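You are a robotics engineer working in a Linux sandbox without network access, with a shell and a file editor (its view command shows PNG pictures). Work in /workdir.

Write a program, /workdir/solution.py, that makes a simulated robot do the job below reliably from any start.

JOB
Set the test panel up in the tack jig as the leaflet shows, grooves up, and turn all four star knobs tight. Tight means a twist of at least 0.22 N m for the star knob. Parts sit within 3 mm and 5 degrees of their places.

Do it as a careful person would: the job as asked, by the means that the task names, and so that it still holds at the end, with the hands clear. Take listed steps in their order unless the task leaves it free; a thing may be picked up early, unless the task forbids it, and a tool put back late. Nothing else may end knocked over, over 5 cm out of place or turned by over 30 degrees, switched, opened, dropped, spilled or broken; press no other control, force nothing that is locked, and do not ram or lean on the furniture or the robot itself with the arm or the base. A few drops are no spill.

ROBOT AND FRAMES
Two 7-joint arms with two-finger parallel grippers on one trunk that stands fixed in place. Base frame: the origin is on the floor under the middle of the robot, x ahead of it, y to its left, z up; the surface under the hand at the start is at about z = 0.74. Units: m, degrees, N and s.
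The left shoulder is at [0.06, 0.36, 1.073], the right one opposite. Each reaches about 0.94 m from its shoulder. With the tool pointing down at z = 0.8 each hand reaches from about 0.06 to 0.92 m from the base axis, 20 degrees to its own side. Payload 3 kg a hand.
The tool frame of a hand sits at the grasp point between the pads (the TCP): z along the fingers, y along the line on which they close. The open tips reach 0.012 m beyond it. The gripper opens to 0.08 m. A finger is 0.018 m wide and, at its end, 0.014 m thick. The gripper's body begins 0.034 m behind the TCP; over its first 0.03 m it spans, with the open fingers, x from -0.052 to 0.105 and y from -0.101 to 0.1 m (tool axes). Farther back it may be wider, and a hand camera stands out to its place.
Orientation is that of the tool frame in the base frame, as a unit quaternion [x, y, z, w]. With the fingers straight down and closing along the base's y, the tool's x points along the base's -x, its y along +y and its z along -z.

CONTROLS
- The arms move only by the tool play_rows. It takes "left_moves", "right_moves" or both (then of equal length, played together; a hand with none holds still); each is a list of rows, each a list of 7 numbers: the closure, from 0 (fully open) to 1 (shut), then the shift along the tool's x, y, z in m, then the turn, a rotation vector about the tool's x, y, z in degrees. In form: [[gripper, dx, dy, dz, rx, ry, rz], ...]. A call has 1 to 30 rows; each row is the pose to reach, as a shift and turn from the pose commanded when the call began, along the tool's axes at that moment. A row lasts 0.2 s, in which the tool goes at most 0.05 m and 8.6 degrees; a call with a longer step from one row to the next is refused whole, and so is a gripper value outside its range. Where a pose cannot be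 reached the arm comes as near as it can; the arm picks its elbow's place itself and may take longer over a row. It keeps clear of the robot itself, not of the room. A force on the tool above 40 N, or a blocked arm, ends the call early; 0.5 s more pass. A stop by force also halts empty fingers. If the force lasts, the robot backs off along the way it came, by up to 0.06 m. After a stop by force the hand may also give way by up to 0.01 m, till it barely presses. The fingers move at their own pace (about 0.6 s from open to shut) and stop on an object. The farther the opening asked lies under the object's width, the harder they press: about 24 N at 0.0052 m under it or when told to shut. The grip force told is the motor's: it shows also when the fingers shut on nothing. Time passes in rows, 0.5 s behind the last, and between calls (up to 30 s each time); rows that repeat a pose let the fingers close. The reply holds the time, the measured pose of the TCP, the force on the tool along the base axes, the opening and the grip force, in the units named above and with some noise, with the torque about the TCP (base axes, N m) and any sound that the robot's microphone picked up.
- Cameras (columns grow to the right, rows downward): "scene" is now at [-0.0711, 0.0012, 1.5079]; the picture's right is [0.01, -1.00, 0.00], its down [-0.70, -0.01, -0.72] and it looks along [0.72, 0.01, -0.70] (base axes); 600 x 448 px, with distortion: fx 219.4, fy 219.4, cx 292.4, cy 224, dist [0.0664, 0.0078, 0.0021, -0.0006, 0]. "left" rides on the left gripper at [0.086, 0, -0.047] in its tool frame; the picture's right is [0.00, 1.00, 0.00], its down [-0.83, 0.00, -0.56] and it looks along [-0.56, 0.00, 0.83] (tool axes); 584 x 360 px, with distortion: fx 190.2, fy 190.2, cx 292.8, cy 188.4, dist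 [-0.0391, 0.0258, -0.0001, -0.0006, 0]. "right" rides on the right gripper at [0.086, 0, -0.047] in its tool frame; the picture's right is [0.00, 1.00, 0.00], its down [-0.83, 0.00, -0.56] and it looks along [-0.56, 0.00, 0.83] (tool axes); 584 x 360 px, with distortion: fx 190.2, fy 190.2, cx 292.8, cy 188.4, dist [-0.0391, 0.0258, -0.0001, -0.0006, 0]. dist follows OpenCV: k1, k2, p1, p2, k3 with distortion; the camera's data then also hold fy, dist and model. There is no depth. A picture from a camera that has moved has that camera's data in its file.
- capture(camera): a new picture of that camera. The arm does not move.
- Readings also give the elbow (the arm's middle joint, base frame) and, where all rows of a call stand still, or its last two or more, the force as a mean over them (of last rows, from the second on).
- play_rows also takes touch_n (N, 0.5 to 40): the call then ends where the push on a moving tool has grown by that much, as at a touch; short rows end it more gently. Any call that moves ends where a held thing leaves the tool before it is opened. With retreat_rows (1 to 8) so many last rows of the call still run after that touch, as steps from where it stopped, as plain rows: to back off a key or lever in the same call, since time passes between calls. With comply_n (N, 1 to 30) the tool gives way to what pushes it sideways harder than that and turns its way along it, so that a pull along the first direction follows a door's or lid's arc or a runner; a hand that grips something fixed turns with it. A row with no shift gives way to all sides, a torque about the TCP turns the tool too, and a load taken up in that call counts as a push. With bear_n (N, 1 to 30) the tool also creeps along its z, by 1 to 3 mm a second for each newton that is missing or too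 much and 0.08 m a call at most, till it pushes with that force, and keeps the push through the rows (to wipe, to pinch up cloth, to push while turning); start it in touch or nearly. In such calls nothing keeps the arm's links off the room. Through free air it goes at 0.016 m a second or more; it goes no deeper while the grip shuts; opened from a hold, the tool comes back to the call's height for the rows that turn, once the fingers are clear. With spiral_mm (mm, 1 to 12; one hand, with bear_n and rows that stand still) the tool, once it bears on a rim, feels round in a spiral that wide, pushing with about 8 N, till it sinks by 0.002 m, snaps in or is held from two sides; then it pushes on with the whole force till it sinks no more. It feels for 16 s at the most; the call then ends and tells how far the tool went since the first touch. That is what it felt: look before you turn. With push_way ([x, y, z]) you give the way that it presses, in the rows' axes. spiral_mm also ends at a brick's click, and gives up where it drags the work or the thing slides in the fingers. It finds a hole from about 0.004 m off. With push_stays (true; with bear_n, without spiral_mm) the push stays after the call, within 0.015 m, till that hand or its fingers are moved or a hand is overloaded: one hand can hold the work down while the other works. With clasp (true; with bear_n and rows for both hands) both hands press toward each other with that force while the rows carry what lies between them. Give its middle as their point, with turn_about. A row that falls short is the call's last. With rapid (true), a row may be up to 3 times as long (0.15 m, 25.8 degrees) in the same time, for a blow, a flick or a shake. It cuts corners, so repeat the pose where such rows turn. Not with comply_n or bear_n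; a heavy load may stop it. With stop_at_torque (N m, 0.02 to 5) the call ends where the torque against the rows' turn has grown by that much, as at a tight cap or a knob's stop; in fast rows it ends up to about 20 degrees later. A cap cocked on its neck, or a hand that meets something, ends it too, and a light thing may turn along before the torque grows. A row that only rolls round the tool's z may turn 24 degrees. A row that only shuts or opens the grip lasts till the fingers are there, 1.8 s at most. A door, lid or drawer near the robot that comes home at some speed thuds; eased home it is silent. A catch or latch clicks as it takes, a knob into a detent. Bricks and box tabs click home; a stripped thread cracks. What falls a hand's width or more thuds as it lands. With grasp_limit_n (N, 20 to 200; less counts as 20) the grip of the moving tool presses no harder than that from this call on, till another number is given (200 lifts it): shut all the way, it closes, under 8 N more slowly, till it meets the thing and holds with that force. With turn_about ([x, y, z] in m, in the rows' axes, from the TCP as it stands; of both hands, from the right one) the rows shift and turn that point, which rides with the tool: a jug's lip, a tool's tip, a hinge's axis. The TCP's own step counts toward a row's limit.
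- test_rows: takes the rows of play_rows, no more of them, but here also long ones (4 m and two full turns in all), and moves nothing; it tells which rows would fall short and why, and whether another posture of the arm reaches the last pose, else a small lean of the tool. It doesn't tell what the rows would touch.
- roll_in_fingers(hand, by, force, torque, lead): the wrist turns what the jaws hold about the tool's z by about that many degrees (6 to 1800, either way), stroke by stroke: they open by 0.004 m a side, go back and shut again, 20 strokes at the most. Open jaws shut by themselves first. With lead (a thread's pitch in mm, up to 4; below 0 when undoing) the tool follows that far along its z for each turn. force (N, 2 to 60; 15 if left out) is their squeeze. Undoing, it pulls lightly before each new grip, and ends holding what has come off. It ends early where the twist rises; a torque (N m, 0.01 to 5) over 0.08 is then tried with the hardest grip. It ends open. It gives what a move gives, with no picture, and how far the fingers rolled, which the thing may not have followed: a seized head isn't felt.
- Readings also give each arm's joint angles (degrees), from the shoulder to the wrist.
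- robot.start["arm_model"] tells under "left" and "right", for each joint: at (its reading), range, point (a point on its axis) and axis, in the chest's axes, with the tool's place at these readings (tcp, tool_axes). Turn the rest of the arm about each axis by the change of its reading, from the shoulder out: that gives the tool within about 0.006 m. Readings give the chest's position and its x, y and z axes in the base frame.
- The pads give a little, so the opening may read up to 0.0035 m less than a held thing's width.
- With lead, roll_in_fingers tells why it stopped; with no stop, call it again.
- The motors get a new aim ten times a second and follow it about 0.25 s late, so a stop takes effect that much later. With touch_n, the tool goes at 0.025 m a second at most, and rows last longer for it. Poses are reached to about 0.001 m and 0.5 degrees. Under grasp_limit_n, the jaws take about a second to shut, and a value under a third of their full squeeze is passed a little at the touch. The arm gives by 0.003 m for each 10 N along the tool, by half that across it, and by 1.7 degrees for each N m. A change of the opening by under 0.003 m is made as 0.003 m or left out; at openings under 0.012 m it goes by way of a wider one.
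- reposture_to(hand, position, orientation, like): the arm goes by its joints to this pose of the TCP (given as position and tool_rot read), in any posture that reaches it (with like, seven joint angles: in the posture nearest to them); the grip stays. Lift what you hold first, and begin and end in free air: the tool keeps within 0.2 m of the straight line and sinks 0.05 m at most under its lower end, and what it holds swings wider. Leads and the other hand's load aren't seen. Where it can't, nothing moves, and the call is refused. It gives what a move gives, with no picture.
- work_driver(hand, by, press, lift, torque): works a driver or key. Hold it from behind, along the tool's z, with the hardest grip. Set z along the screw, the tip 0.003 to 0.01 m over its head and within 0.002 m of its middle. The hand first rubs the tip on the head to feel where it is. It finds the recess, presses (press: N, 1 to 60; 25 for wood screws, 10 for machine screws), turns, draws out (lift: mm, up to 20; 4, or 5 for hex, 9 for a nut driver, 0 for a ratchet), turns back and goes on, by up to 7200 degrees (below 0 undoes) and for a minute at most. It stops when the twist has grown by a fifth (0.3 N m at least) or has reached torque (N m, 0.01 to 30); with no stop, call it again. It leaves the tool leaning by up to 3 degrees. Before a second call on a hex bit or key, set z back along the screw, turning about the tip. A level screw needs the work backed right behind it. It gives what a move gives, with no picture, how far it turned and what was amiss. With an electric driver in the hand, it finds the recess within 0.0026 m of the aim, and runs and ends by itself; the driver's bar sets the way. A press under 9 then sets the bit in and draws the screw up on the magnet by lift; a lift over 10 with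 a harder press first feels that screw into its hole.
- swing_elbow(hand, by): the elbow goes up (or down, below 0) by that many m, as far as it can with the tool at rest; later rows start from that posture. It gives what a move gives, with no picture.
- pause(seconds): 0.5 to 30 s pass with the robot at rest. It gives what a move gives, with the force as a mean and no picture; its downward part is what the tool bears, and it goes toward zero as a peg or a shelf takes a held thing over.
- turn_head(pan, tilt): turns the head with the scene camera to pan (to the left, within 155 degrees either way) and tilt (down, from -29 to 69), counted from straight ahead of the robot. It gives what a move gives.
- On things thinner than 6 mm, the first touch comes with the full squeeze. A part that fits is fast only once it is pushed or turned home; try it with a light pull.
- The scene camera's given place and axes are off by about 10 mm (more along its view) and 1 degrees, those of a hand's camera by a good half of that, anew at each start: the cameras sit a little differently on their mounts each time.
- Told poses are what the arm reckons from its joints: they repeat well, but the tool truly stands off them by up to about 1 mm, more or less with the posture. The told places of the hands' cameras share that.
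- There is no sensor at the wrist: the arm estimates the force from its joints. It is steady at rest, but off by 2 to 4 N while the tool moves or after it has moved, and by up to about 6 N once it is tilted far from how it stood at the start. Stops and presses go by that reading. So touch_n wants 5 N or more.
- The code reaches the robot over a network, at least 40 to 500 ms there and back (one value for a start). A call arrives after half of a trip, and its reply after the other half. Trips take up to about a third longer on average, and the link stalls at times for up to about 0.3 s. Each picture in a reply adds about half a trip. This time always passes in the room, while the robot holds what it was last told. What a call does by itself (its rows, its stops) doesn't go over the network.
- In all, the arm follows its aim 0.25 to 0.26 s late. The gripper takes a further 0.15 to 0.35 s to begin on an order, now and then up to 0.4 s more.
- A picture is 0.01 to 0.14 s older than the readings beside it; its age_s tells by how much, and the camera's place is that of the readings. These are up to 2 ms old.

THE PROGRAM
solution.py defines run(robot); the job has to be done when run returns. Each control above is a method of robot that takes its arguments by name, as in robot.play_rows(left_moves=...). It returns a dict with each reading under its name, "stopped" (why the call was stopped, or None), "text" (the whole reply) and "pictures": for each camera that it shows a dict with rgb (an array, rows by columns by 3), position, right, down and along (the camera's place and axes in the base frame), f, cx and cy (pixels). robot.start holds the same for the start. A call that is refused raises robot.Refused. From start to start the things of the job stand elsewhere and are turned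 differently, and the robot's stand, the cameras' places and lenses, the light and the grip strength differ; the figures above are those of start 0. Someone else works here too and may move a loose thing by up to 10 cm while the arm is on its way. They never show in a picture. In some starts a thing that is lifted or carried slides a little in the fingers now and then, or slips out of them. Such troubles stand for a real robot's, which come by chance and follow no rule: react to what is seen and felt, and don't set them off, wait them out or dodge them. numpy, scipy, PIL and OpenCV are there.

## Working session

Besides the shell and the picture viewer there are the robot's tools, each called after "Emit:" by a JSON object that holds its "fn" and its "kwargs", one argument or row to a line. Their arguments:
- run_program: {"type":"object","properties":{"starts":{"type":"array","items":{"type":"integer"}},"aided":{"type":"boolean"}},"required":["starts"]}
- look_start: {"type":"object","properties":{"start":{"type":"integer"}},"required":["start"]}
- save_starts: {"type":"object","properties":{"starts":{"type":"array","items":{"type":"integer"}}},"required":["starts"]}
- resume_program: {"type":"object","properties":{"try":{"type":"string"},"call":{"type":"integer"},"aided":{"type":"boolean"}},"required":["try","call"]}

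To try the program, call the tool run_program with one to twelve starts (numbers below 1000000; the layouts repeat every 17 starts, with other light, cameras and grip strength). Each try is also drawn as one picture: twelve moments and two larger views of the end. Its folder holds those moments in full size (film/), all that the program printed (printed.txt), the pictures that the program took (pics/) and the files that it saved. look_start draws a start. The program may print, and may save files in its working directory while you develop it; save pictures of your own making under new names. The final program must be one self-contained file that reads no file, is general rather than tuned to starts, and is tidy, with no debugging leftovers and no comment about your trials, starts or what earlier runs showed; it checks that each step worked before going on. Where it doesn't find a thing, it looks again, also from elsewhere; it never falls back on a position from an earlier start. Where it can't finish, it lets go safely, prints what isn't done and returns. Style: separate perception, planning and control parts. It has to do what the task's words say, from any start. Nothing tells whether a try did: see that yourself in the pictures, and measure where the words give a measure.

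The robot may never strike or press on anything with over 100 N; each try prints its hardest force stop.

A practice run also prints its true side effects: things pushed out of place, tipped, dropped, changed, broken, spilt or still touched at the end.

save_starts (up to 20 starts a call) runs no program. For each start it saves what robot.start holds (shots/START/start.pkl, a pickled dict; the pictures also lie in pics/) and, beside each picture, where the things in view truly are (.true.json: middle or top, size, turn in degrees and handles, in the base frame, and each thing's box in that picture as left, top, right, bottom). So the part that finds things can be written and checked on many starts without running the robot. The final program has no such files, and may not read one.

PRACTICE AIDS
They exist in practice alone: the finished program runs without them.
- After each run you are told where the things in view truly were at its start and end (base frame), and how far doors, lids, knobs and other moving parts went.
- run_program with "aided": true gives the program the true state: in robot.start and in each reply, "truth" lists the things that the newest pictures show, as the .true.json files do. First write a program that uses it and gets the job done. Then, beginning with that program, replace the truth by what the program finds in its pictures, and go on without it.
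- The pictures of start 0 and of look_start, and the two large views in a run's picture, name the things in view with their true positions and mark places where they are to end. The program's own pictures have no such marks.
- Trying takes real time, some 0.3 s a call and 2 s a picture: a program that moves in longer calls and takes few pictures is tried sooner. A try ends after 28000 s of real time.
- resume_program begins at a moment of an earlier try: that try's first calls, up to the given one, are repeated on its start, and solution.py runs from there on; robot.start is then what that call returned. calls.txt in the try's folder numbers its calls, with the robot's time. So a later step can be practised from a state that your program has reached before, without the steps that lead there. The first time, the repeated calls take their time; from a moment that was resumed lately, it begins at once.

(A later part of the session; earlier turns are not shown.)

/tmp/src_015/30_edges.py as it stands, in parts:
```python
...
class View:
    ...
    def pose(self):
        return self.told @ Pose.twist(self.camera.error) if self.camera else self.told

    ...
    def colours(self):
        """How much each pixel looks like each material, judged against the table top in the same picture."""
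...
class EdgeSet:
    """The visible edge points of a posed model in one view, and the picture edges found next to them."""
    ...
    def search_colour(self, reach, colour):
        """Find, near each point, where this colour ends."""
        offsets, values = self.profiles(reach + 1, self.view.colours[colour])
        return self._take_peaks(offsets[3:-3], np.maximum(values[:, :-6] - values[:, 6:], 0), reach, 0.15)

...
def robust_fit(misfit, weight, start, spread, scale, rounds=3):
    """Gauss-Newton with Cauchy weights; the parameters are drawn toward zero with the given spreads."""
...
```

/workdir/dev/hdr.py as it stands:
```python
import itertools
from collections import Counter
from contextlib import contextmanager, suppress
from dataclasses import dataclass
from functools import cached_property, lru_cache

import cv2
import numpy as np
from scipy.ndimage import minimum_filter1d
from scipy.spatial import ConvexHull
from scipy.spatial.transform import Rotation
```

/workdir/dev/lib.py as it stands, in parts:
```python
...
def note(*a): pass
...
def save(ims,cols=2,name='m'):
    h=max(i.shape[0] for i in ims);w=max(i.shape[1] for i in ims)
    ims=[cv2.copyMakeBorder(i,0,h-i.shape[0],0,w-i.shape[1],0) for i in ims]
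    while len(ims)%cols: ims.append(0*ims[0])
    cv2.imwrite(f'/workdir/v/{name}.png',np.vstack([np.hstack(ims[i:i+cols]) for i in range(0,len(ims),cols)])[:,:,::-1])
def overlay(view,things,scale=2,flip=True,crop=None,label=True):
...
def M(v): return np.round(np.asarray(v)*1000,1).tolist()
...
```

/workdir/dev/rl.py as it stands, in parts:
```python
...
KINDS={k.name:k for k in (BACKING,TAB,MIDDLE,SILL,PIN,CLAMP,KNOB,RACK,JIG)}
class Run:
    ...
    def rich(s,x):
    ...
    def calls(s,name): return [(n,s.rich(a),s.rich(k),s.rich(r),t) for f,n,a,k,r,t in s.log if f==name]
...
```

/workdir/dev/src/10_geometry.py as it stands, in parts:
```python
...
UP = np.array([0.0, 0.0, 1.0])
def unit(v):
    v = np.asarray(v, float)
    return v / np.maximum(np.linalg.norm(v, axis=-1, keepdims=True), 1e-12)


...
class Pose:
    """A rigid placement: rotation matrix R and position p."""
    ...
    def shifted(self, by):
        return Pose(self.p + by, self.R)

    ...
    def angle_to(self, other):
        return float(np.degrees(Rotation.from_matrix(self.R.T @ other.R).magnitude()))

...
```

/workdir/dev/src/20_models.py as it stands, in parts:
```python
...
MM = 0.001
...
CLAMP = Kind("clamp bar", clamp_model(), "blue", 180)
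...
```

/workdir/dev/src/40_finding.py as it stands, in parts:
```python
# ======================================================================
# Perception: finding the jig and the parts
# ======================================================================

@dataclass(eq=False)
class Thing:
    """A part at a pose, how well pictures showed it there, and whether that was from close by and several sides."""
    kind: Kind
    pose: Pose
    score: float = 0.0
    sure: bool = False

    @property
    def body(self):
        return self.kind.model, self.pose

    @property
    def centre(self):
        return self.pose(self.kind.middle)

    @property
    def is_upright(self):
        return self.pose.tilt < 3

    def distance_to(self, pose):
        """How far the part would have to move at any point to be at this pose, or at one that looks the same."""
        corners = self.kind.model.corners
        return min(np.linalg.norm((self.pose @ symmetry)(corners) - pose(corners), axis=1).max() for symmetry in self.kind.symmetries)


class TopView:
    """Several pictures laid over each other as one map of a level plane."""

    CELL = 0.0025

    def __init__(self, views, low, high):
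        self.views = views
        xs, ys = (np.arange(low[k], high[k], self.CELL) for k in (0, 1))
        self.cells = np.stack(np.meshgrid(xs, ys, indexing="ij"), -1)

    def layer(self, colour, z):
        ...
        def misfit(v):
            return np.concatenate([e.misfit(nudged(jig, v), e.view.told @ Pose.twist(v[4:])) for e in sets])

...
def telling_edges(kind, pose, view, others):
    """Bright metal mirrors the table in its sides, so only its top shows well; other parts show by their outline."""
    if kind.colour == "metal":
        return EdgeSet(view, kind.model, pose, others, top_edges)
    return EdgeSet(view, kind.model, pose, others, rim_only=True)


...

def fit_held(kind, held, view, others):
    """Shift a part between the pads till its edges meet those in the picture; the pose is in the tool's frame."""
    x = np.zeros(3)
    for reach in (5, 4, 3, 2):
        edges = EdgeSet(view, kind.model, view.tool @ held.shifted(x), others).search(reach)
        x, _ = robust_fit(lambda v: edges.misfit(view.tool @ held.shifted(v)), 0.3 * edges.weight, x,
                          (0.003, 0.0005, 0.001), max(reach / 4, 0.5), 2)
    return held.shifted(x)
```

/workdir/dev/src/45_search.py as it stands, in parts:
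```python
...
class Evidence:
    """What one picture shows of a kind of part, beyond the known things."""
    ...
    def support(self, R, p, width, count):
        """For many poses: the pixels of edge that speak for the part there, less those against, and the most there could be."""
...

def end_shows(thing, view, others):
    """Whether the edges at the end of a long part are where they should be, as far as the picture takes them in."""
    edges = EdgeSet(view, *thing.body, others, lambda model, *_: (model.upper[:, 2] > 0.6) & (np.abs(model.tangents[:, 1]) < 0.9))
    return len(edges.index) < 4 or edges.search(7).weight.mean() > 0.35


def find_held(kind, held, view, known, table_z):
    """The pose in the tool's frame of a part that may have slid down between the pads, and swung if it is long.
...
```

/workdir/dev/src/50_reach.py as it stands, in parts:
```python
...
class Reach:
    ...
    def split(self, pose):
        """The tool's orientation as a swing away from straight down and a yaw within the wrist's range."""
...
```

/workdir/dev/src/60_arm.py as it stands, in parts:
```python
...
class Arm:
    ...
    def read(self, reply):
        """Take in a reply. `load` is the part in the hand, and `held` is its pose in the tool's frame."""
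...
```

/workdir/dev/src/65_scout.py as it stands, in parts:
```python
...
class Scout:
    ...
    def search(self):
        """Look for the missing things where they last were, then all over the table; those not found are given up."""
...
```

Emit:
{"fn": "resume_program", "kwargs": {
  "try": "018_start27",
  "call": 195,
  "aided": true
}}

```text
start 27: the program ran to its end; ended at 455 s after 17 calls; force stops 0; side effects: tj sill0 is still touched; picture: runs/020_start27/film.png
truly, at the start (base frame, m): stop pin middle [0.771, -0.146, 0.77], turned -94.0 degrees; stop pin middle [0.767, -0.197, 0.77], turned -94.0 degrees; stop pin middle [0.763, -0.249, 0.77], turned -94.0 degrees; stop pin middle [0.759, -0.301, 0.77], turned -94.0 degrees; backing bar middle [0.58, 0.323, 0.747], turned -100.0 degrees; sill plank middle [0.898, 0.308, 0.759], turned -84.0 degrees; clamp bar middle [0.821, -0.275, 0.746], turned -90.0 degrees; backing bar middle [0.646, 0.388, 0.747], turned -93.0 degrees; sill plank middle [0.712, 0.319, 0.759], turned 86.0 degrees; clamp bar middle [0.91, -0.193, 0.746], turned -86.0 degrees; middle plank middle [0.801, 0.306, 0.751], turned -80.0 degrees; run-off tab middle [0.583, -0.062, 0.758], turned -121.0 degrees; run-off tab middle [0.621, -0.225, 0.758], turned -78.0 degrees; run-off tab middle [0.595, -0.28, 0.758], turned -93.0 degrees; run-off tab middle [0.616, -0.365, 0.758], turned -55.0 degrees; star knob middle [0.657, -0.155, 0.753], turned -29.0 degrees
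truly, at the end (base frame, m): stop pin middle [0.771, -0.146, 0.77], turned -94.0 degrees; stop pin middle [0.767, -0.197, 0.77], turned -94.0 degrees; stop pin middle [0.763, -0.249, 0.77], turned -94.0 degrees; stop pin middle [0.759, -0.301, 0.77], turned -94.0 degrees; sill plank middle [0.811, 0.047, 0.799], turned -90.0 degrees; clamp bar middle [0.821, -0.275, 0.746], turned -90.0 degrees; sill plank middle [0.709, 0.05, 0.794], turned 90.0 degrees; clamp bar middle [0.91, -0.193, 0.746], turned -86.0 degrees; middle plank middle [0.756, 0.05, 0.786], turned -90.0 degrees; run-off tab middle [0.777, 0.146, 0.778], turned 90.0 degrees; run-off tab middle [0.733, 0.146, 0.778], turned 90.0 degrees; run-off tab middle [0.733, -0.046, 0.778], turned -90.0 degrees; run-off tab middle [0.777, -0.046, 0.778], turned 90.0 degrees; star knob middle [0.657, -0.155, 0.753], turned -29.0 degrees; star knob middle [0.683, -0.233, 0.753], turned -3.0 degrees; star knob middle [0.686, -0.304, 0.753], turned 18.0 degrees
at [818.8, 50.8, 823.5] [ 1.1 -0.3 -2.8] [ 0.03  0.15 -0.26] [('sill', [50.0, -3.0, 45.0], -90.0, 8), ('sill', [-46.0, 0.0, 34.0], 90.0, 0), ('midd', [1.0, 0.0, 26.0], -90.0, 0), ('run-', [22.0, 96.0, 18.0], 90.0, 0), ('run-', [-22.0, 96.0, 18.0], 90.0, 0), ('run-', [-22.0, -96.0, 18.0], -90.0, 0), ('run-', [22.0, -96.0, 18.0], 90.0, 0)]
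1.5 0 short 10.9 [820.5, 51.2, 823.9] [ 1.3  0.4 -2.1] [-0.09  0.07 -0.23] [('sill', [51.0, -3.0, 45.0], -90.0, 8), ('sill', [-46.0, 0.0, 34.0], 90.0, 0), ('midd', [1.0, 0.0, 26.0], -90.0, 0), ('run-', [22.0, 96.0, 18.0], 90.0, 0), ('run-', [-22.0, 96.0, 18.0], 90.0, 0), ('run-', [-22.0, -96.0, 18.0], -90.0, 0), ('run-', [22.0, -96.0, 18.0], 90.0, 0)]
3 0 short 10.7 [822.3, 50.9, 823.7] [ 0.6 -0.2 -3.3] [ 0.    0.07 -0.17] [('sill', [53.0, -3.0, 45.0], -90.0, 8), ('sill', [-46.0, 0.0, 34.0], 90.0, 0), ('midd', [1.0, 0.0, 26.0], -90.0, 0), ('run-', [22.0, 96.0, 18.0], 90.0, 0), ('run-', [-22.0, 96.0, 18.0], 90.0, 0), ('run-', [-22.0, -96.0, 18.0], -90.0, 0), ('run-', [22.0, -96.0, 18.0], 90.0, 0)]
4.5 0 short 8.8 [822.5, 51.0, 821.8] [ 0.2  0.  -5.4] [ 0.01 -0.18 -0.2 ] [('sill', [54.0, -2.0, 44.0], -90.0, 5), ('sill', [-46.0, 0.0, 34.0], 90.0, 0), ('midd', [1.0, 0.0, 26.0], -90.0, 0), ('run-', [22.0, 96.0, 18.0], 90.0, 0), ('run-', [-22.0, 96.0, 18.0], 90.0, 0), ('run-', [-22.0, -96.0, 18.0], -90.0, 0), ('run-', [22.0, -96.0, 19.0], 91.0, 0)]
6 0 short 5.4 [825.0, 50.1, 818.4] [ 1.9 -1.3 -2.1] [-0.03 -0.02 -0.23] [('sill', [56.0, -3.0, 39.0], -90.0, 4), ('sill', [-46.0, 0.0, 34.0], 90.0, 0), ('midd', [1.0, 0.0, 26.0], -90.0, 0), ('run-', [22.0, 96.0, 18.0], 90.0, 0), ('run-', [-22.0, 96.0, 18.0], 90.0, 0), ('run-', [-22.0, -96.0, 18.0], -90.0, 0), ('run-', [22.0, -96.0, 18.0], 90.0, 0)]
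```

```bash
cd /workdir/dev; cat > t_h4.py <<'E'
# long parts in the hand: error of prior and of find_held, in the part's axes
from rl import *
import sys
def cases(pats):
    for d in sorted(sum((glob.glob(f'/workdir/runs/{p}') for p in pats),[])):
        if not os.path.exists(d+'/log.pkl'): continue
        r=Run(os.path.basename(d))
        for f,n,a,k,res,t in r.log:
            if f=='find_held' and KINDS[a[0][1]].is_long and t:
                a=r.rich(a); kind,held,view=a[:3]; c=(view.tool@held)(kind.middle)
                tt=[x for x in t if x['name']==kind.name and np.linalg.norm(x['centre']-c)<0.015]
                if tt: yield os.path.basename(d),n,a,r.rich(res),tt[0]
def err(kind,view,held,t):
    P=view.tool@held; e=(t['centre']-P(kind.middle))@P.R*1000; e[1]*=np.sign(P.R[:,1]@view.tool.R[:,0]); return e
if __name__=='__main__':
    rows=[]
    for d,n,a,res,t in cases(sys.argv[1:]):
        kind,held,view=a[:3]
        new=find_held(*a); e0,e1=err(kind,view,held,t),err(kind,view,new,t); rows.append((kind.name[:4],d[-2:],n,e0,e1,t['tilt'],new.angle_to(held)))
    for k in('back','midd','sill','clam'):
        R=[r for r in rows if r[0]==k and r[5]<2]; E0=np.array([r[3] for r in R]); E1=np.array([r[4] for r in R])
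        print(k,len(R),'prior mean',E0.mean(0).round(2),'sd',E0.std(0).round(2),'post mean',E1.mean(0).round(2),'sd',E1.std(0).round(2))
    for r in rows:
        if max(abs(r[3][1]),abs(r[4][1]))>1.25 or r[5]>1 or r[6]>1 or abs(r[4][2])>1.6: print(*r[:3],r[3].round(1),r[4].round(1),r[5],round(r[6]))
E
grep -n "def note" lib.py; time python t_h4.py '016_*' '017_*' '018_*'
```

```text
5:def note(*a): pass
back 24 prior mean [-0.15  0.03  0.14] sd [0.75 0.88 0.73] post mean [0.27 0.06 0.41] sd [0.6  0.79 1.24]
midd 10 prior mean [-0.04 -0.02  0.71] sd [0.82 0.67 0.57] post mean [0.12 0.22 0.71] sd [0.72 0.46 0.57]
sill 21 prior mean [-0.1  -0.35  0.44] sd [0.81 0.69 0.44] post mean [ 0.13 -0.02  0.44] sd [0.62 0.74 0.44]
clam 38 prior mean [ 0.02 -0.15 -0.28] sd [0.6  0.88 0.95] post mean [ 0.34 -0.14  0.07] sd [0.67 1.3  2.26]
back 17 67 [-0.3 -1.   0.9] [0.2 1.8 0.9] 0 0
clam 17 385 [ 0.4 -2.6 -0.7] [ 1.  -0.1 -0.7] 0 0
clam 17 448 [ 0.1  0.1 -1.7] [ 0.6 -0.  -1.7] 1 0
clam 17 469 [ 0.7 -2.2 -1.8] [ 1.2 -0.4 -1.8] 0 0
clam 17 637 [-0.3 -0.5 -1.8] [ 0.3 -0.6 -1.8] 0 0
back 18 112 [ 0.3 -1.2  0.9] [ 1.2 -0.5  5.1] 0 9
sill 27 222 [-0.3  2.7  0.6] [-0.4 -1.6  0.9] 7 9
clam 27 382 [ 0.  -0.4 -2.4] [-0.1 -0.2 -2.4] 3 4
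clam 28 350 [ 0.3 -1.9  0.5] [ 1.  -4.1  0.2] 0 4
back 29 45 [ 0.1  1.4 -1.8] [ 0.3  0.  -1.8] 0 0
back 29 109 [ 0.5  0.5 -1. ] [ 0.5 -0.3 -0.3] 90 0
back 29 129 [-0.1  0.1 -1.1] [-0.1  0.1 -0.4] 90 0
back 29 149 [ 0.6  0.4 -1.4] [ 0.6  0.4 -0.6] 90 0
back 29 169 [ 0.6 -0.3 -1.2] [ 0.6 -0.3 -0.5] 90 0
back 29 189 [ 0.7 -0.1 -0.6] [ 0.7 -0.2  0. ] 90 0
back 29 209 [ 0.9  0.3 -1.2] [ 0.9  0.5 -0.4] 90 0
back 29 229 [-0.1 -0.  -1.1] [-0.1 -0.1 -0.4] 90 0
back 29 249 [ 0.8  0.7 -1.3] [ 0.8  4.7 -0.7] 90 0
back 29 269 [ 0.8 -0.1 -0.3] [0.8 0.5 0.3] 90 0
back 29 289 [ 0.6 -0.2 -0.7] [0.6 0.2 0.1] 90 0
back 29 309 [ 0.8 -0.8 -1.5] [ 0.8 -0.5 -0.8] 90 0
back 29 329 [ 0.9  0.2 -1.5] [ 0.9 -0.2 -0.7] 90 0
back 29 349 [ 0.1  0.5 -1.4] [ 0.1 -0.4 -0.7] 90 0
back 29 369 [ 0.3 -0.4 -1.2] [ 0.3 -0.4 -0.5] 90 0
back 31 45 [-1.7 -0.3  0.2] [-0.8 -0.4  0.2] 0 4
clam 31 356 [-1.2  1.7  0.5] [-0.4  1.1  0.5] 0 0
clam 31 391 [ 0.6  1.8 -0.2] [ 1.2  1.2 -0.2] 0 0
back 32 45 [ 1.2  0.7 -0.3] [ 1.  -1.2 -0.2] 0 6
clam 32 288 [ 0.2 -1.4  0.2] [ 0.1 -0.5  0.2] 0 0
clam 32 326 [0.6 0.2 1.1] [-0.1 -4.1 12.6] 0 0
back 33 61 [ 1.   1.8 -0.1] [ 0.7  1.  -0.1] 0 0
sill 33 175 [ 0.1 -0.2 -0.2] [-0.  -2.5 -0.2] 0 0
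clam 33 266 [-0.1  0.1  0.4] [0.1 1.3 0.4] 0 0
clam 33 280 [ 0.1 -0.2 -0.6] [-0.1  2.1  1.5] 0 4
clam 33 304 [-0.1 -0.1  0.3] [ 0.2 -2.4  0.1] 0 4
sill 35 162 [-1.  -2.   1.1] [-0.3 -0.8  1.1] 1 0
clam 35 341 [-1.1 -0.1  0.8] [-1.6 -2.9  0.6] 0 4
back 38 67 [-1.3 -1.6 -0.1] [-0.6 -1.7 -0.1] 0 0
midd 38 139 [-1.3 -1.3  0.5] [-1.1 -0.6  0.5] 0 0
real	0m50.978s
user	1m25.096s
sys	0m1.995s
```

```bash
cd /workdir/dev; cat > t_h5.py <<'E'
from t_h4 import *
import pickle
C=[]
for d,n,a,res,t in cases(['016_*','017_*','018_*']): C.append((d[-2:],n,a,t))
want=[w.split(':') for w in sys.argv[1:]]; ims=[]
for s,n in want:
    d,n,a,t=[c for c in C if c[0]==s and c[1]==int(n)][0]; kind,held,view=a[:3]; P=view.tool@held; P=P.shifted(t['centre']-P(kind.middle))
    im=overlay(view,[Thing(kind,P)],2,label=False); h,w=im.shape[:2]; im=im[:,w//2-200:w//2+200].copy(); cv2.putText(im,f'{s}:{n}',(5,15),0,.5,(255,255,0)); ims.append(im)
save(ims,4)
E
grep -n "def overlay" -A22 lib.py; python t_h5.py 17:67 18:112 28:350 32:326 33:175 33:304 35:341 38:139
```

```text
24:def overlay(view,things,scale=2,flip=True,crop=None,label=True):
25-    im=cv2.resize(view.rgb,None,fx=scale,fy=scale,interpolation=cv2.INTER_CUBIC)
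26-    txt=[]
27-    for t in things:
28-        e=EdgeSet(view,t.kind.model,t.pose)
29-        for p in e.pixels: cv2.circle(im,tuple(np.round((p+.5)*scale-.5).astype(int)),0 if scale<3 else 1,(0,255,0),-1)
30-        if len(e.pixels) and label: txt.append((e.pixels.mean(0)*scale,f'{t.kind.name[:4]}{t.score:.2f}'))
31-    if flip: im=np.ascontiguousarray(im[::-1,::-1])
32-    for p,s in txt:
33-        if flip: p=np.array(im.shape[1::-1])-p
34-        cv2.putText(im,s,tuple(p.astype(int)),0,0.45,(255,255,0),1)
35-    if crop is not None: im=im[int(crop[1]*scale):int(crop[3]*scale),int(crop[0]*scale):int(crop[2]*scale)]
36-    return im
37-def M(v): return np.round(np.asarray(v)*1000,1).tolist()
38-def D(pose): return f"{M(pose.p)} {np.round(Rotation.from_matrix(pose.R).as_rotvec(degrees=True),1).tolist()}"
39-def truth_near(*a): return ''
```

View /workdir/v/m.png

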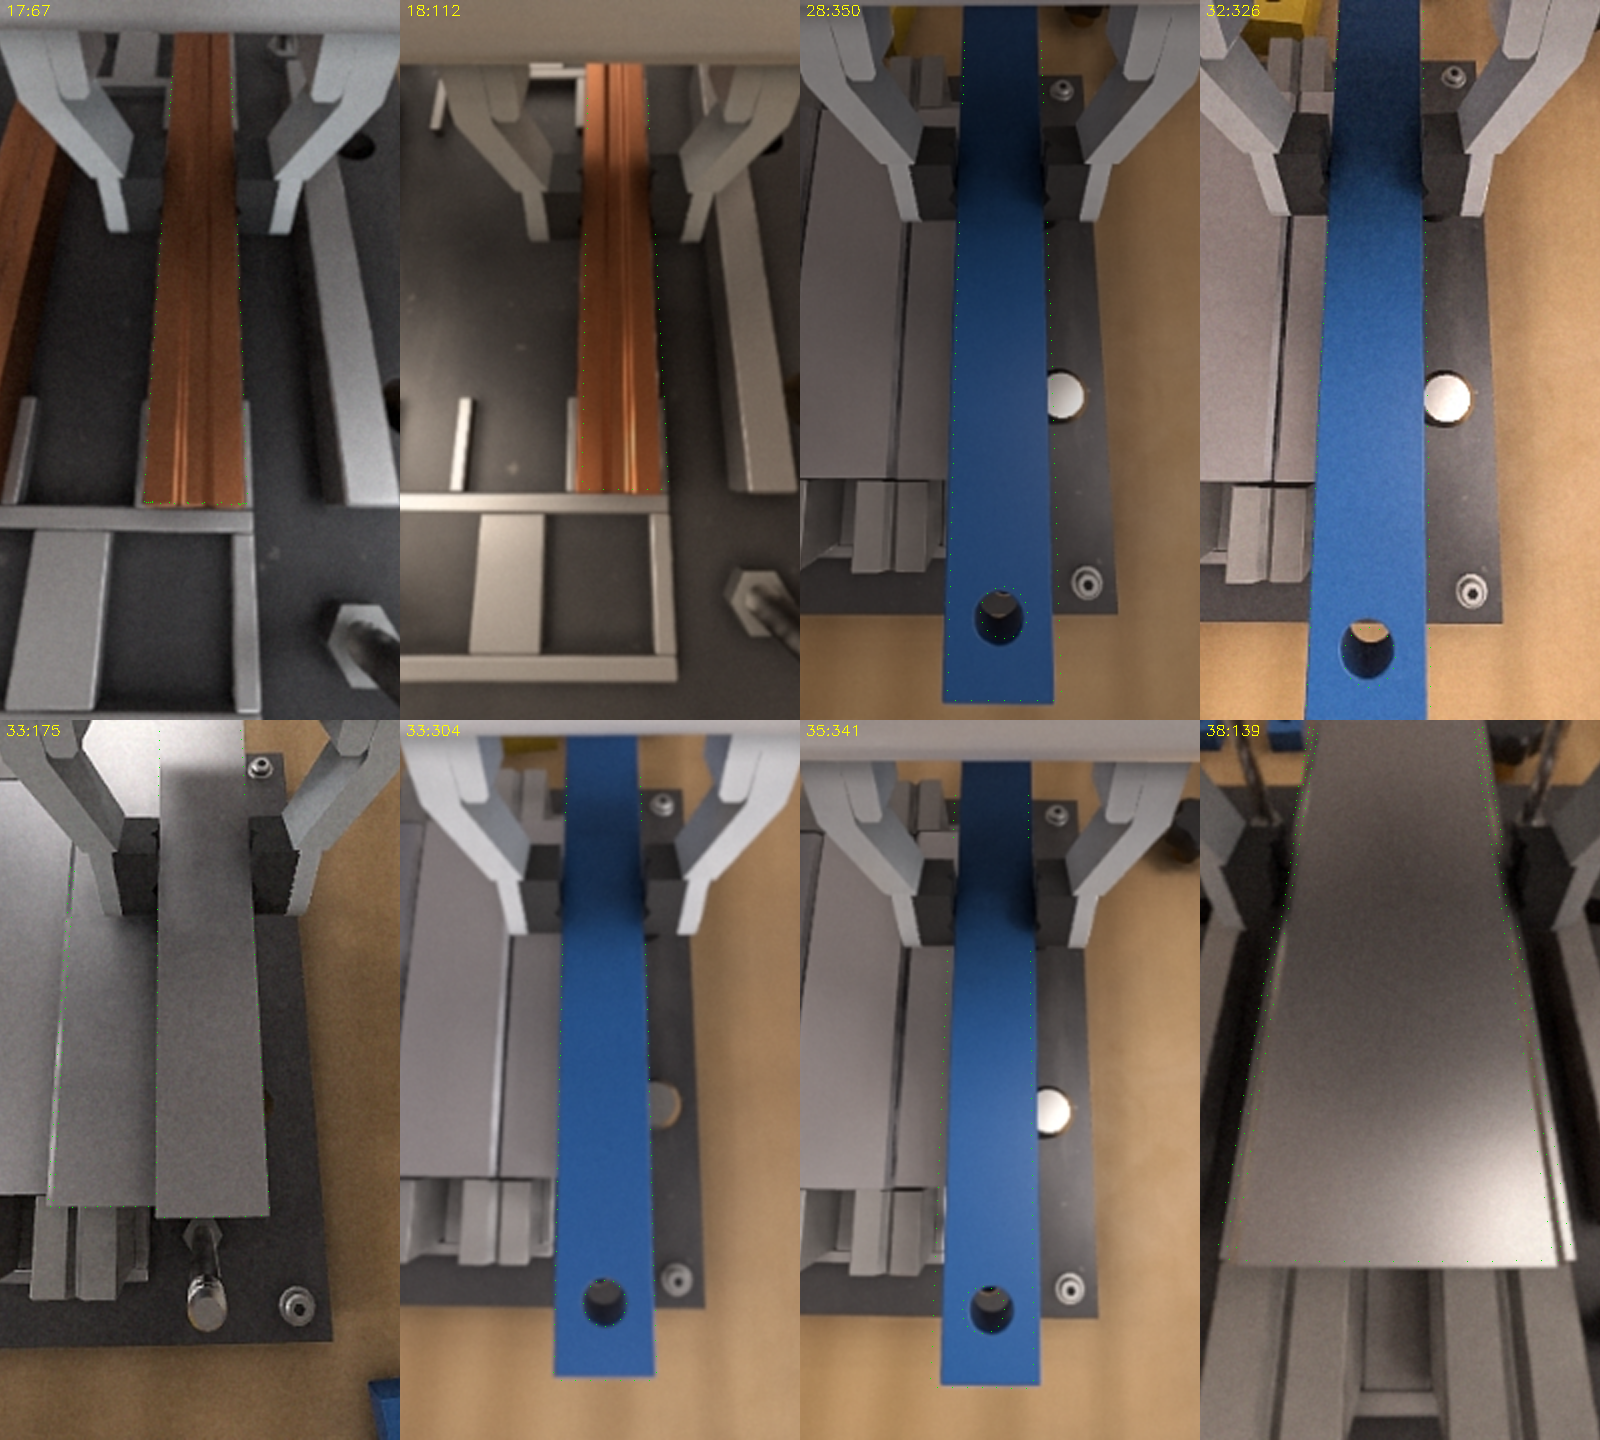

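```bash
cd /workdir/dev; python - <<'E'
p='src/40_finding.py'; s=open(p).read()
s=s[:s.index('def fit_held(')].rstrip()+'\n'; open(p,'w').write(s)
p='src/45_search.py'; s=open(p).read()
s=s[:s.index('def end_shows(')].rstrip()+'\n'; open(p,'w').write(s)
open('src/47_held.py','w').write('''# ======================================================================
# Perception: a part between the pads (its pose is in the tool's frame)
# ======================================================================

LEAST_SLIDE = 0.002


def slide_ways(view):
    """In the tool's frame: the way down along the pads, the way across them and the level way along them."""
    down = unit((-UP @ view.tool.R) * (1, 0, 1))
    return np.array([down, (0, 1, 0), np.cross(down, (0, 1, 0))])


def held_edges(kind, pose, view, others, reach, by_colour=False):
    edges = telling_edges(kind, pose, view, others)
    edges.search_colour(reach, kind.colour) if by_colour and kind.colour != "metal" else edges.search(reach, floor=2.0)
    edges.crosswise = np.abs(kind.model.tangents[edges.index, 1]) < 0.9
    return edges


def end_shows(thing, view, others):
    """Whether the edges at the end of a long part are where they should be, as far as the picture takes them in."""
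    edges = held_edges(thing.kind, thing.pose, view, others, 7, by_colour=True)
    return edges.crosswise.sum() < 4 or edges.weight[edges.crosswise].mean() > 0.35


def fit_held(kind, held, view, others, slide, along, swing):
    """Slide and swing a long part from this guess till its edges meet those in the picture; gives the change and a score."""
    ways, start = slide_ways(view), np.array([slide, 0, along, swing, 0])
    x = np.zeros(5)

    def moved(v):
        v = v + start
        return Pose(v[:3] @ ways, Rotation.from_rotvec(v[3] * ways[1] + v[4] * ways[0]).as_matrix()) @ held

    for reach in (6, 4, 3, 2):
        edges = held_edges(kind, view.tool @ moved(x), view, others, reach, by_colour=reach > 4)
        x, _ = robust_fit(lambda v: edges.misfit(view.tool @ moved(v)), 0.3 * edges.weight, x,
                          (0.0015 if slide else 0.0005, 0.0008, 0.003, 0.05 if swing else 0.003, 0.008), max(reach / 4, 0.5), 2)
    edges = held_edges(kind, view.tool @ moved(x), view, others, 2.5)
    hits = edges.weight * np.exp(-0.5 * (edges.offset / 0.8) ** 2)
    score = 0.7 * hits[~edges.crosswise].sum() / (np.sum(~edges.crosswise) + 1) + 0.3 * hits[edges.crosswise].sum() / (edges.crosswise.sum() + 1)
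    return moved(x), x + start, score


def find_held(kind, held, view, known, table_z):
    """The pose of a part that may have slid down between the pads; a slide smaller than one picture can tell is left out."""
    ways = slide_ways(view)
    if kind.is_long:
        starts = [(0, 0, 0), (0, 2, 0), (0, -2, 0), (3, 0, 0), (6, 0, 0), (9, 0, 0), (12, 0, 0), (0, 0, 6), (0, 0, -6), (4, 0, 6), (4, 0, -6)]
        fits = [fit_held(kind, held, view, [thing.body for thing in known], slide * MM, along * MM, np.radians(swing)) for slide, along, swing in starts]
        merits = [score - 0.06 * (slide != 0) - 0.08 * (swing != 0) - 0.01 * abs(change[2]) / MM for (_, change, score), (slide, _, swing) in zip(fits, starts)]
        seen, change, score = fits[int(np.argmax(merits))]
        note('  slide', M(change[:3]), np.degrees(change[3:]).round(1), round(score, 2), round(fits[0][2], 2))
        slide = change[0]
    else:
        moves = MM * np.array(list(itertools.product(np.arange(-2, 14, 0.5), (-0.8, -0.4, 0, 0.4, 0.8), [0])))
        R = np.tile(view.tool.R @ held.R, (len(moves), 1, 1))
        merit, most = Evidence(view, kind, known, table_z).support(R, view.tool(held.p + moves @ ways), 1.5, 96)
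        slide = moves[(merit / (most.mean() + 1) - 5 * np.minimum(np.abs(moves).sum(1), 0.008)).argmax(), 0]
        note('  slide', M(slide))
        seen = held.shifted(ways[0] * slide)
    return seen.shifted(-ways[0] * slide * (slide < LEAST_SLIDE))
''')
E
sed -i 's/new=find_held(\*a); /import lib; lib.note=lambda *x: NOTE.__setitem__(0,x[1:]); new=find_held(*a); /; s/^    rows=\[\]/    rows=[]; NOTE=[0]/; s/new.angle_to(held)))/new.angle_to(held),NOTE[0]))/; s/round(r\[6\]))/round(r[6]),*r[7])/' t_h4.py; head -8 lib.py; time python t_h4.py '016_*' '017_*' '018_*'
```

```text
import glob,pickle,json,os
_here=os.path.dirname(os.path.abspath(__file__))
exec(open(_here+'/hdr.py').read())
for _f in sorted(glob.glob(_here+'/src/*.py')): exec(compile(open(_f).read(),_f,'exec'))
def note(*a): pass
TOLD=Pose((0.0857,0,-0.0471),np.array([[0,-0.8264,-0.5631],[1,0,0],[0,-0.5631,0.8264]]))
_u,_s,_v=np.linalg.svd(TOLD.R);TOLD.R=_u@_v
def draw(view,sets=(),scale=3,crop=None,gain=1.3,flip=True,pts=()):
back 24 prior mean [-0.15  0.03  0.14] sd [0.75 0.88 0.73] post mean [ 0.15 -0.12  0.23] sd [0.61 1.11 0.61]
midd 10 prior mean [-0.04 -0.02  0.71] sd [0.82 0.67 0.57] post mean [0.08 0.16 0.7 ] sd [0.73 0.46 0.57]
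sill 21 prior mean [-0.1  -0.35  0.44] sd [0.81 0.69 0.44] post mean [ 0.03 -0.01  0.44] sd [0.66 0.54 0.44]
clam 38 prior mean [ 0.02 -0.15 -0.28] sd [0.6  0.88 0.95] post mean [ 0.26 -0.05 -0.28] sd [0.6  0.46 0.95]
clam 17 385 [ 0.4 -2.6 -0.7] [ 0.7 -0.1 -0.7] 0 0 [-0.3, 0.4, 2.5] [0.  0.2] 0.91 0.91
clam 17 448 [ 0.1  0.1 -1.7] [ 0.4  0.  -1.7] 1 0 [-0.4, 0.4, -0.1] [0.  0.2] 0.91 0.91
clam 17 469 [ 0.7 -2.2 -1.8] [ 1.  -0.4 -1.8] 0 0 [-0.4, 0.3, 1.8] [0.  0.2] 0.91 0.91
clam 17 637 [-0.3 -0.5 -1.8] [ 0.  -0.6 -1.8] 0 0 [-0.4, 0.4, -0.1] [0.  0.2] 0.91 0.91
sill 27 222 [-0.3  2.7  0.6] [-0.6  0.5  0.3] 7 8 [-0.2, -0.4, 0.5] [8.2 0.1] 0.63 0.17
clam 27 382 [ 0.  -0.4 -2.4] [-0.  -0.7 -1. ] 3 4 [0.0, -0.0, -1.1] [-4.  -0.1] 0.93 0.42
back 28 69 [-0.5 -1.2  0.5] [ 0.1 -4.   0.5] 0 0 [-0.2, 0.6, -2.8] [0.  0.1] 0.79 0.71
back 28 103 [ 0.7 -0.1  0.6] [1.2 0.3 0.6] 0 2 [0.1, 0.6, 0.7] [2.5 0.2] 0.77 0.68
clam 28 350 [ 0.3 -1.9  0.5] [ 0.9 -1.1  0.5] 0 0 [0.2, 0.5, 0.8] [-0.   0.1] 0.88 0.88
back 29 45 [ 0.1  1.4 -1.8] [0.6 1.2 0.6] 0 0 [2.4, 0.4, -0.2] [0.  0.3] 0.83 0.71
back 29 109 [ 0.5  0.5 -1. ] [ 0.5 -0.2 -0.4] 90 0 [0.0, 0.6, -0.8] [-0.   0.1] 0.67 0.67
back 29 129 [-0.1  0.1 -1.1] [-0.1  0.4 -0.5] 90 0 [0.0, 0.6, 0.2] [-0.   0.2] 0.67 0.66
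back 29 149 [ 0.6  0.4 -1.4] [ 0.6  0.1 -0.8] 90 0 [0.1, 0.6, -0.3] [-0.   0.1] 0.72 0.71
back 29 169 [ 0.6 -0.3 -1.2] [ 0.6 -0.3 -0.6] 90 0 [1.7, 0.6, -0.0] [0.  0.1] 0.73 0.66
back 29 189 [ 0.7 -0.1 -0.6] [ 0.7 -0.1  0. ] 90 0 [0.2, 0.6, 0.0] [-0.  0.] 0.74 0.74
back 29 209 [ 0.9  0.3 -1.2] [ 0.9  0.2 -0.6] 90 0 [0.1, 0.6, -0.1] [-0.   0.2] 0.69 0.69
back 29 229 [-0.1 -0.  -1.1] [-0.1 -0.5 -0.6] 90 0 [0.2, 0.6, -0.4] [-0.   0.1] 0.7 0.7
back 29 249 [ 0.8  0.7 -1.3] [ 0.8  0.6 -0.7] 90 0 [0.1, 0.6, -0.1] [-0.1  0. ] 0.65 0.65
back 29 269 [ 0.8 -0.1 -0.3] [0.8 0.7 0.2] 90 0 [0.1, 0.5, 0.8] [-0.   0.1] 0.68 0.68
back 29 289 [ 0.6 -0.2 -0.7] [ 0.6  0.  -0.1] 90 0 [0.0, 0.6, 0.2] [-0.   0.1] 0.71 0.7
back 29 309 [ 0.8 -0.8 -1.5] [ 0.8 -0.7 -0.9] 90 0 [0.2, 0.6, 0.1] [-0.   0.1] 0.71 0.71
back 29 329 [ 0.9  0.2 -1.5] [ 0.9 -0.3 -0.9] 90 0 [0.1, 0.6, -0.5] [-0.   0.1] 0.7 0.69
back 29 349 [ 0.1  0.5 -1.4] [ 0.1 -0.2 -0.8] 90 0 [1.9, 0.6, -0.6] [-0.   0.1] 0.71 0.61
back 29 369 [ 0.3 -0.4 -1.2] [ 0.3 -0.1 -0.6] 90 0 [0.0, 0.6, 0.3] [-0.   0.1] 0.67 0.66
clam 31 356 [-1.2  1.7  0.5] [-0.3  0.3  0.5] 0 0 [-0.2, 0.9, -1.4] [ 0. -0.] 0.91 0.91
clam 31 391 [ 0.6  1.8 -0.2] [ 1.1  1.3 -0.2] 0 0 [0.5, 0.5, -0.5] [-0.   0.2] 0.87 0.87
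clam 32 288 [ 0.2 -1.4  0.2] [ 0.1 -0.6  0.2] 0 0 [0.3, -0.1, 0.9] [-0.   0.1] 0.85 0.85
back 33 45 [-0.1 -0.5 -0.7] [-0.4 -1.8 -0.7] 0 0 [0.0, -0.3, -1.3] [0. 0.] 0.81 0.72
back 33 61 [ 1.   1.8 -0.1] [ 0.6  1.1 -0.1] 0 0 [-0.1, -0.4, -0.7] [-0.   0.2] 0.85 0.82
sill 35 162 [-1.  -2.   1.1] [-0.8 -1.1  1.1] 1 0 [-1.0, 0.1, 0.8] [0.1 0.1] 0.53 0.53
back 38 67 [-1.3 -1.6 -0.1] [-0.9 -1.  -0.1] 0 0 [-0.1, 0.5, 0.6] [-0.   0.3] 0.82 0.82
midd 38 139 [-1.3 -1.3  0.5] [-0.7 -0.7  0.5] 0 0 [-0.6, 0.6, 0.7] [0.  0.2] 0.68 0.68
real	0m23.340s
user	0m23.061s
sys	0m0.424s
```

```bash
cd /workdir/dev; cat > t_h6.py <<'E'
from t_h4 import *
ims=[]
for w in sys.argv[1:]:
    s,n=w.split(':'); d,n,a,res,t=[c for c in cases([f'01[678]_start{s}']) if c[1]==int(n)][0]; kind,held,view=a[:3]; P=view.tool@held; P=P.shifted(t['centre']-P(kind.middle))
    im=overlay(view,[Thing(kind,P)],2,label=False); h,w=im.shape[:2]; im=im[200:,w//2-130:w//2+130].copy(); cv2.putText(im,f'{s}:{n}',(5,15),0,.5,(255,255,0)); ims.append(im)
    c=cv2.resize((view.colours[kind.colour]*255).astype(np.uint8),None,fx=2,fy=2)[::-1,::-1][200:,w//2-130:w//2+130]; ims.append(np.dstack([c]*3))
save(ims,6)
E
python t_h6.py 28:69 33:45 28:103
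```

```text
(no output)
```

View /workdir/v/m.png

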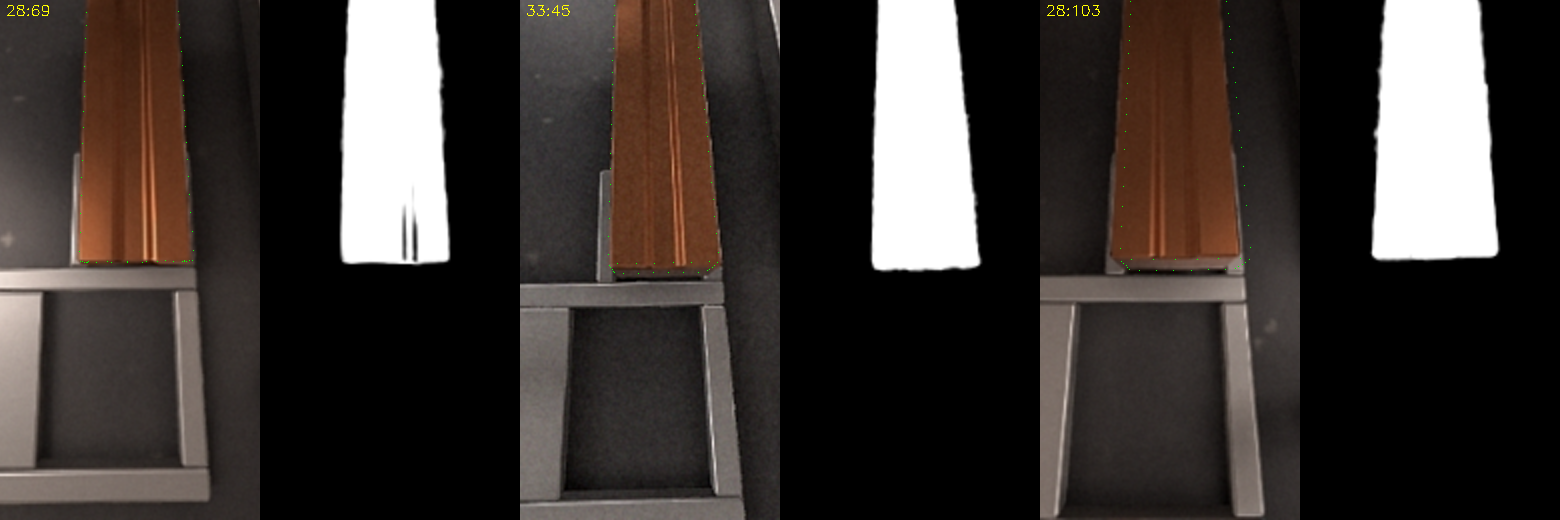

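```bash
cd /workdir/dev; python - <<'E'
p='src/47_held.py'; s=open(p).read()
s=s.replace('''    edges = telling_edges(kind, pose, view, others)
    edges.search_colour''','''    """The edges found near those of a long part; seen from so flat, a metal end face is a mirror and only the top tells."""
    edges = telling_edges(kind, pose, view, others) if kind is CLAMP else EdgeSet(view, kind.model, pose, others, top_edges)
    edges.search_colour''')
open(p,'w').write(s)
E
python t_h4.py '016_*' '017_*' '018_*' | grep -v "back 29 [123]"; cat > t_h7.py <<'E'
from rl import *
import sys
for d in sorted(glob.glob('/workdir/runs/018_*')):
    r=Run(os.path.basename(d)); out=[]
    for n,a,k,res,t in r.calls('end_shows'):
        th,view,others=a; row=[]
        for dy in (0,-6,6,-15,15):
            e=held_edges(th.kind,th.pose@Pose((0,dy*MM,0)),view,others,7,True); row.append(f'{e.weight[e.crosswise].mean():.1f}' if e.crosswise.sum()>3 else '-')
        out.append(f'{n}{th.kind.name[:2]}:'+'/'.join(row))
    print(d[-2:],' '.join(out))
E
python t_h7.py
```

```text
back 24 prior mean [-0.15  0.03  0.14] sd [0.75 0.88 0.73] post mean [ 0.08 -0.18  0.24] sd [0.6  1.   0.61]
midd 10 prior mean [-0.04 -0.02  0.71] sd [0.82 0.67 0.57] post mean [0.08 0.16 0.7 ] sd [0.73 0.46 0.57]
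sill 21 prior mean [-0.1  -0.35  0.44] sd [0.81 0.69 0.44] post mean [ 0.03 -0.01  0.44] sd [0.66 0.54 0.44]
clam 38 prior mean [ 0.02 -0.15 -0.28] sd [0.6  0.88 0.95] post mean [ 0.26 -0.05 -0.28] sd [0.6  0.46 0.95]
clam 17 385 [ 0.4 -2.6 -0.7] [ 0.7 -0.1 -0.7] 0 0 [-0.3, 0.4, 2.5] [0.  0.2] 0.91 0.91
clam 17 448 [ 0.1  0.1 -1.7] [ 0.4  0.  -1.7] 1 0 [-0.4, 0.4, -0.1] [0.  0.2] 0.91 0.91
clam 17 469 [ 0.7 -2.2 -1.8] [ 1.  -0.4 -1.8] 0 0 [-0.4, 0.3, 1.8] [0.  0.2] 0.91 0.91
clam 17 637 [-0.3 -0.5 -1.8] [ 0.  -0.6 -1.8] 0 0 [-0.4, 0.4, -0.1] [0.  0.2] 0.91 0.91
sill 27 222 [-0.3  2.7  0.6] [-0.6  0.5  0.3] 7 8 [-0.2, -0.4, 0.5] [8.2 0.1] 0.63 0.17
clam 27 382 [ 0.  -0.4 -2.4] [-0.  -0.7 -1. ] 3 4 [0.0, -0.0, -1.1] [-4.  -0.1] 0.93 0.42
back 28 69 [-0.5 -1.2  0.5] [ 0.1 -4.   0.5] 0 0 [-0.2, 0.6, -2.8] [0.  0.1] 0.79 0.72
clam 28 350 [ 0.3 -1.9  0.5] [ 0.9 -1.1  0.5] 0 0 [0.2, 0.5, 0.8] [-0.   0.1] 0.88 0.88
back 29 45 [ 0.1  1.4 -1.8] [0.6 0.7 0.7] 0 0 [2.5, 0.4, -0.7] [0.  0.3] 0.82 0.69
clam 31 356 [-1.2  1.7  0.5] [-0.3  0.3  0.5] 0 0 [-0.2, 0.9, -1.4] [ 0. -0.] 0.91 0.91
clam 31 391 [ 0.6  1.8 -0.2] [ 1.1  1.3 -0.2] 0 0 [0.5, 0.5, -0.5] [-0.   0.2] 0.87 0.87
clam 32 288 [ 0.2 -1.4  0.2] [ 0.1 -0.6  0.2] 0 0 [0.3, -0.1, 0.9] [-0.   0.1] 0.85 0.85
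back 33 61 [ 1.   1.8 -0.1] [ 0.6  0.9 -0.1] 0 0 [-0.1, -0.4, -0.9] [0.  0.2] 0.87 0.82
sill 35 162 [-1.  -2.   1.1] [-0.8 -1.1  1.1] 1 0 [-1.0, 0.1, 0.8] [0.1 0.1] 0.53 0.53
back 38 67 [-1.3 -1.6 -0.1] [-0.9 -1.  -0.1] 0 0 [-0.1, 0.5, 0.6] [-0.   0.3] 0.8 0.8
midd 38 139 [-1.3 -1.3  0.5] [-0.7 -0.7  0.5] 0 0 [-0.6, 0.6, 0.7] [0.  0.2] 0.68 0.68
27 41ba:1.0/0.0/0.0/0.0/0.0 57ba:1.0/0.0/0.0/0.0/0.0 150mi:0.9/0.0/0.1/-/0.2 164si:1.0/0.2/0.0/0.0/0.0 189si:1.0/0.0/0.1/0.4/0.0 379cl:0.0/0.0/0.0/-/0.0 392cl:0.8/-/0.0/-/0.0 418cl:0.6/0.0/0.1/-/0.1
28 41ba:0.0/0.0/0.0/0.0/0.0 83ba:1.0/0.0/0.0/0.0/0.0 171mi:1.0/0.0/0.1/0.0/0.2 185si:1.0/0.0/0.0/0.0/0.0 209si:1.0/0.0/0.1/0.0/0.2 302cl:0.5/0.0/0.4/-/0.1 316cl:0.8/0.0/0.2/0.0/0.1 347cl:0.7/0.0/0.2/0.0/0.0
29 41ba:1.0/0.0/0.0/0.0/0.0
30 41ba:1.0/0.0/0.0/0.0/0.0 75ba:1.0/0.0/0.0/0.0/0.0
31 41ba:1.0/0.0/0.0/0.0/0.0 59ba:1.0/0.0/0.0/0.0/0.0 194mi:1.0/0.0/0.1/0.0/0.2 208si:1.0/0.0/0.2/0.0/0.0 248si:1.0/0.0/0.1/0.0/0.0 339cl:0.5/0.0/0.4/-/0.0 353cl:0.7/0.0/0.2/0.0/0.0 388cl:1.0/-/0.3/-/0.0
32 41ba:1.0/0.0/0.0/0.0/0.0 64ba:1.0/0.0/0.0/0.0/0.0 168mi:1.0/0.0/0.1/-/0.2 182si:1.0/0.2/0.2/0.0/0.3 205si:1.0/0.0/0.0/0.0/0.2 284cl:0.7/0.0/0.3/-/0.0 298cl:1.0/-/0.3/-/0.0 322cl:0.5/0.0/0.2/-/0.0
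33 41ba:1.0/0.0/0.0/0.0/0.0 58ba:1.0/0.0/0.0/0.0/0.0 134mi:1.0/0.0/0.1/0.0/0.1 148si:1.0/0.2/0.2/0.0/0.3 172si:1.0/0.1/0.1/0.1/0.1 263cl:0.0/0.0/0.0/0.0/0.0 276cl:0.3/0.0/0.2/-/0.0 301cl:0.7/0.0/0.1/0.0/0.0
35 47ba:1.0/0.0/0.0/-/0.0 69ba:1.0/0.0/0.0/-/0.0 143mi:-/-/0.0/-/0.1 159si:1.0/0.0/0.0/-/0.0 293cl:0.9/0.0/0.1/0.0/0.0 307cl:0.4/-/0.2/-/0.0 337cl:0.7/0.0/0.2/0.0/0.1
38 41ba:1.0/0.0/0.0/0.0/0.0 63ba:1.0/0.0/0.0/0.0/0.0 136mi:1.0/0.0/0.1/0.0/0.1 150si:1.0/0.1/0.2/0.0/0.1 174si:1.0/0.0/0.1/0.0/0.0 292cl:0.5/0.0/0.3/-/0.0 306cl:0.6/0.0/0.3/-/0.0 331cl:0.5/0.0/0.2/0.0/0.1
```

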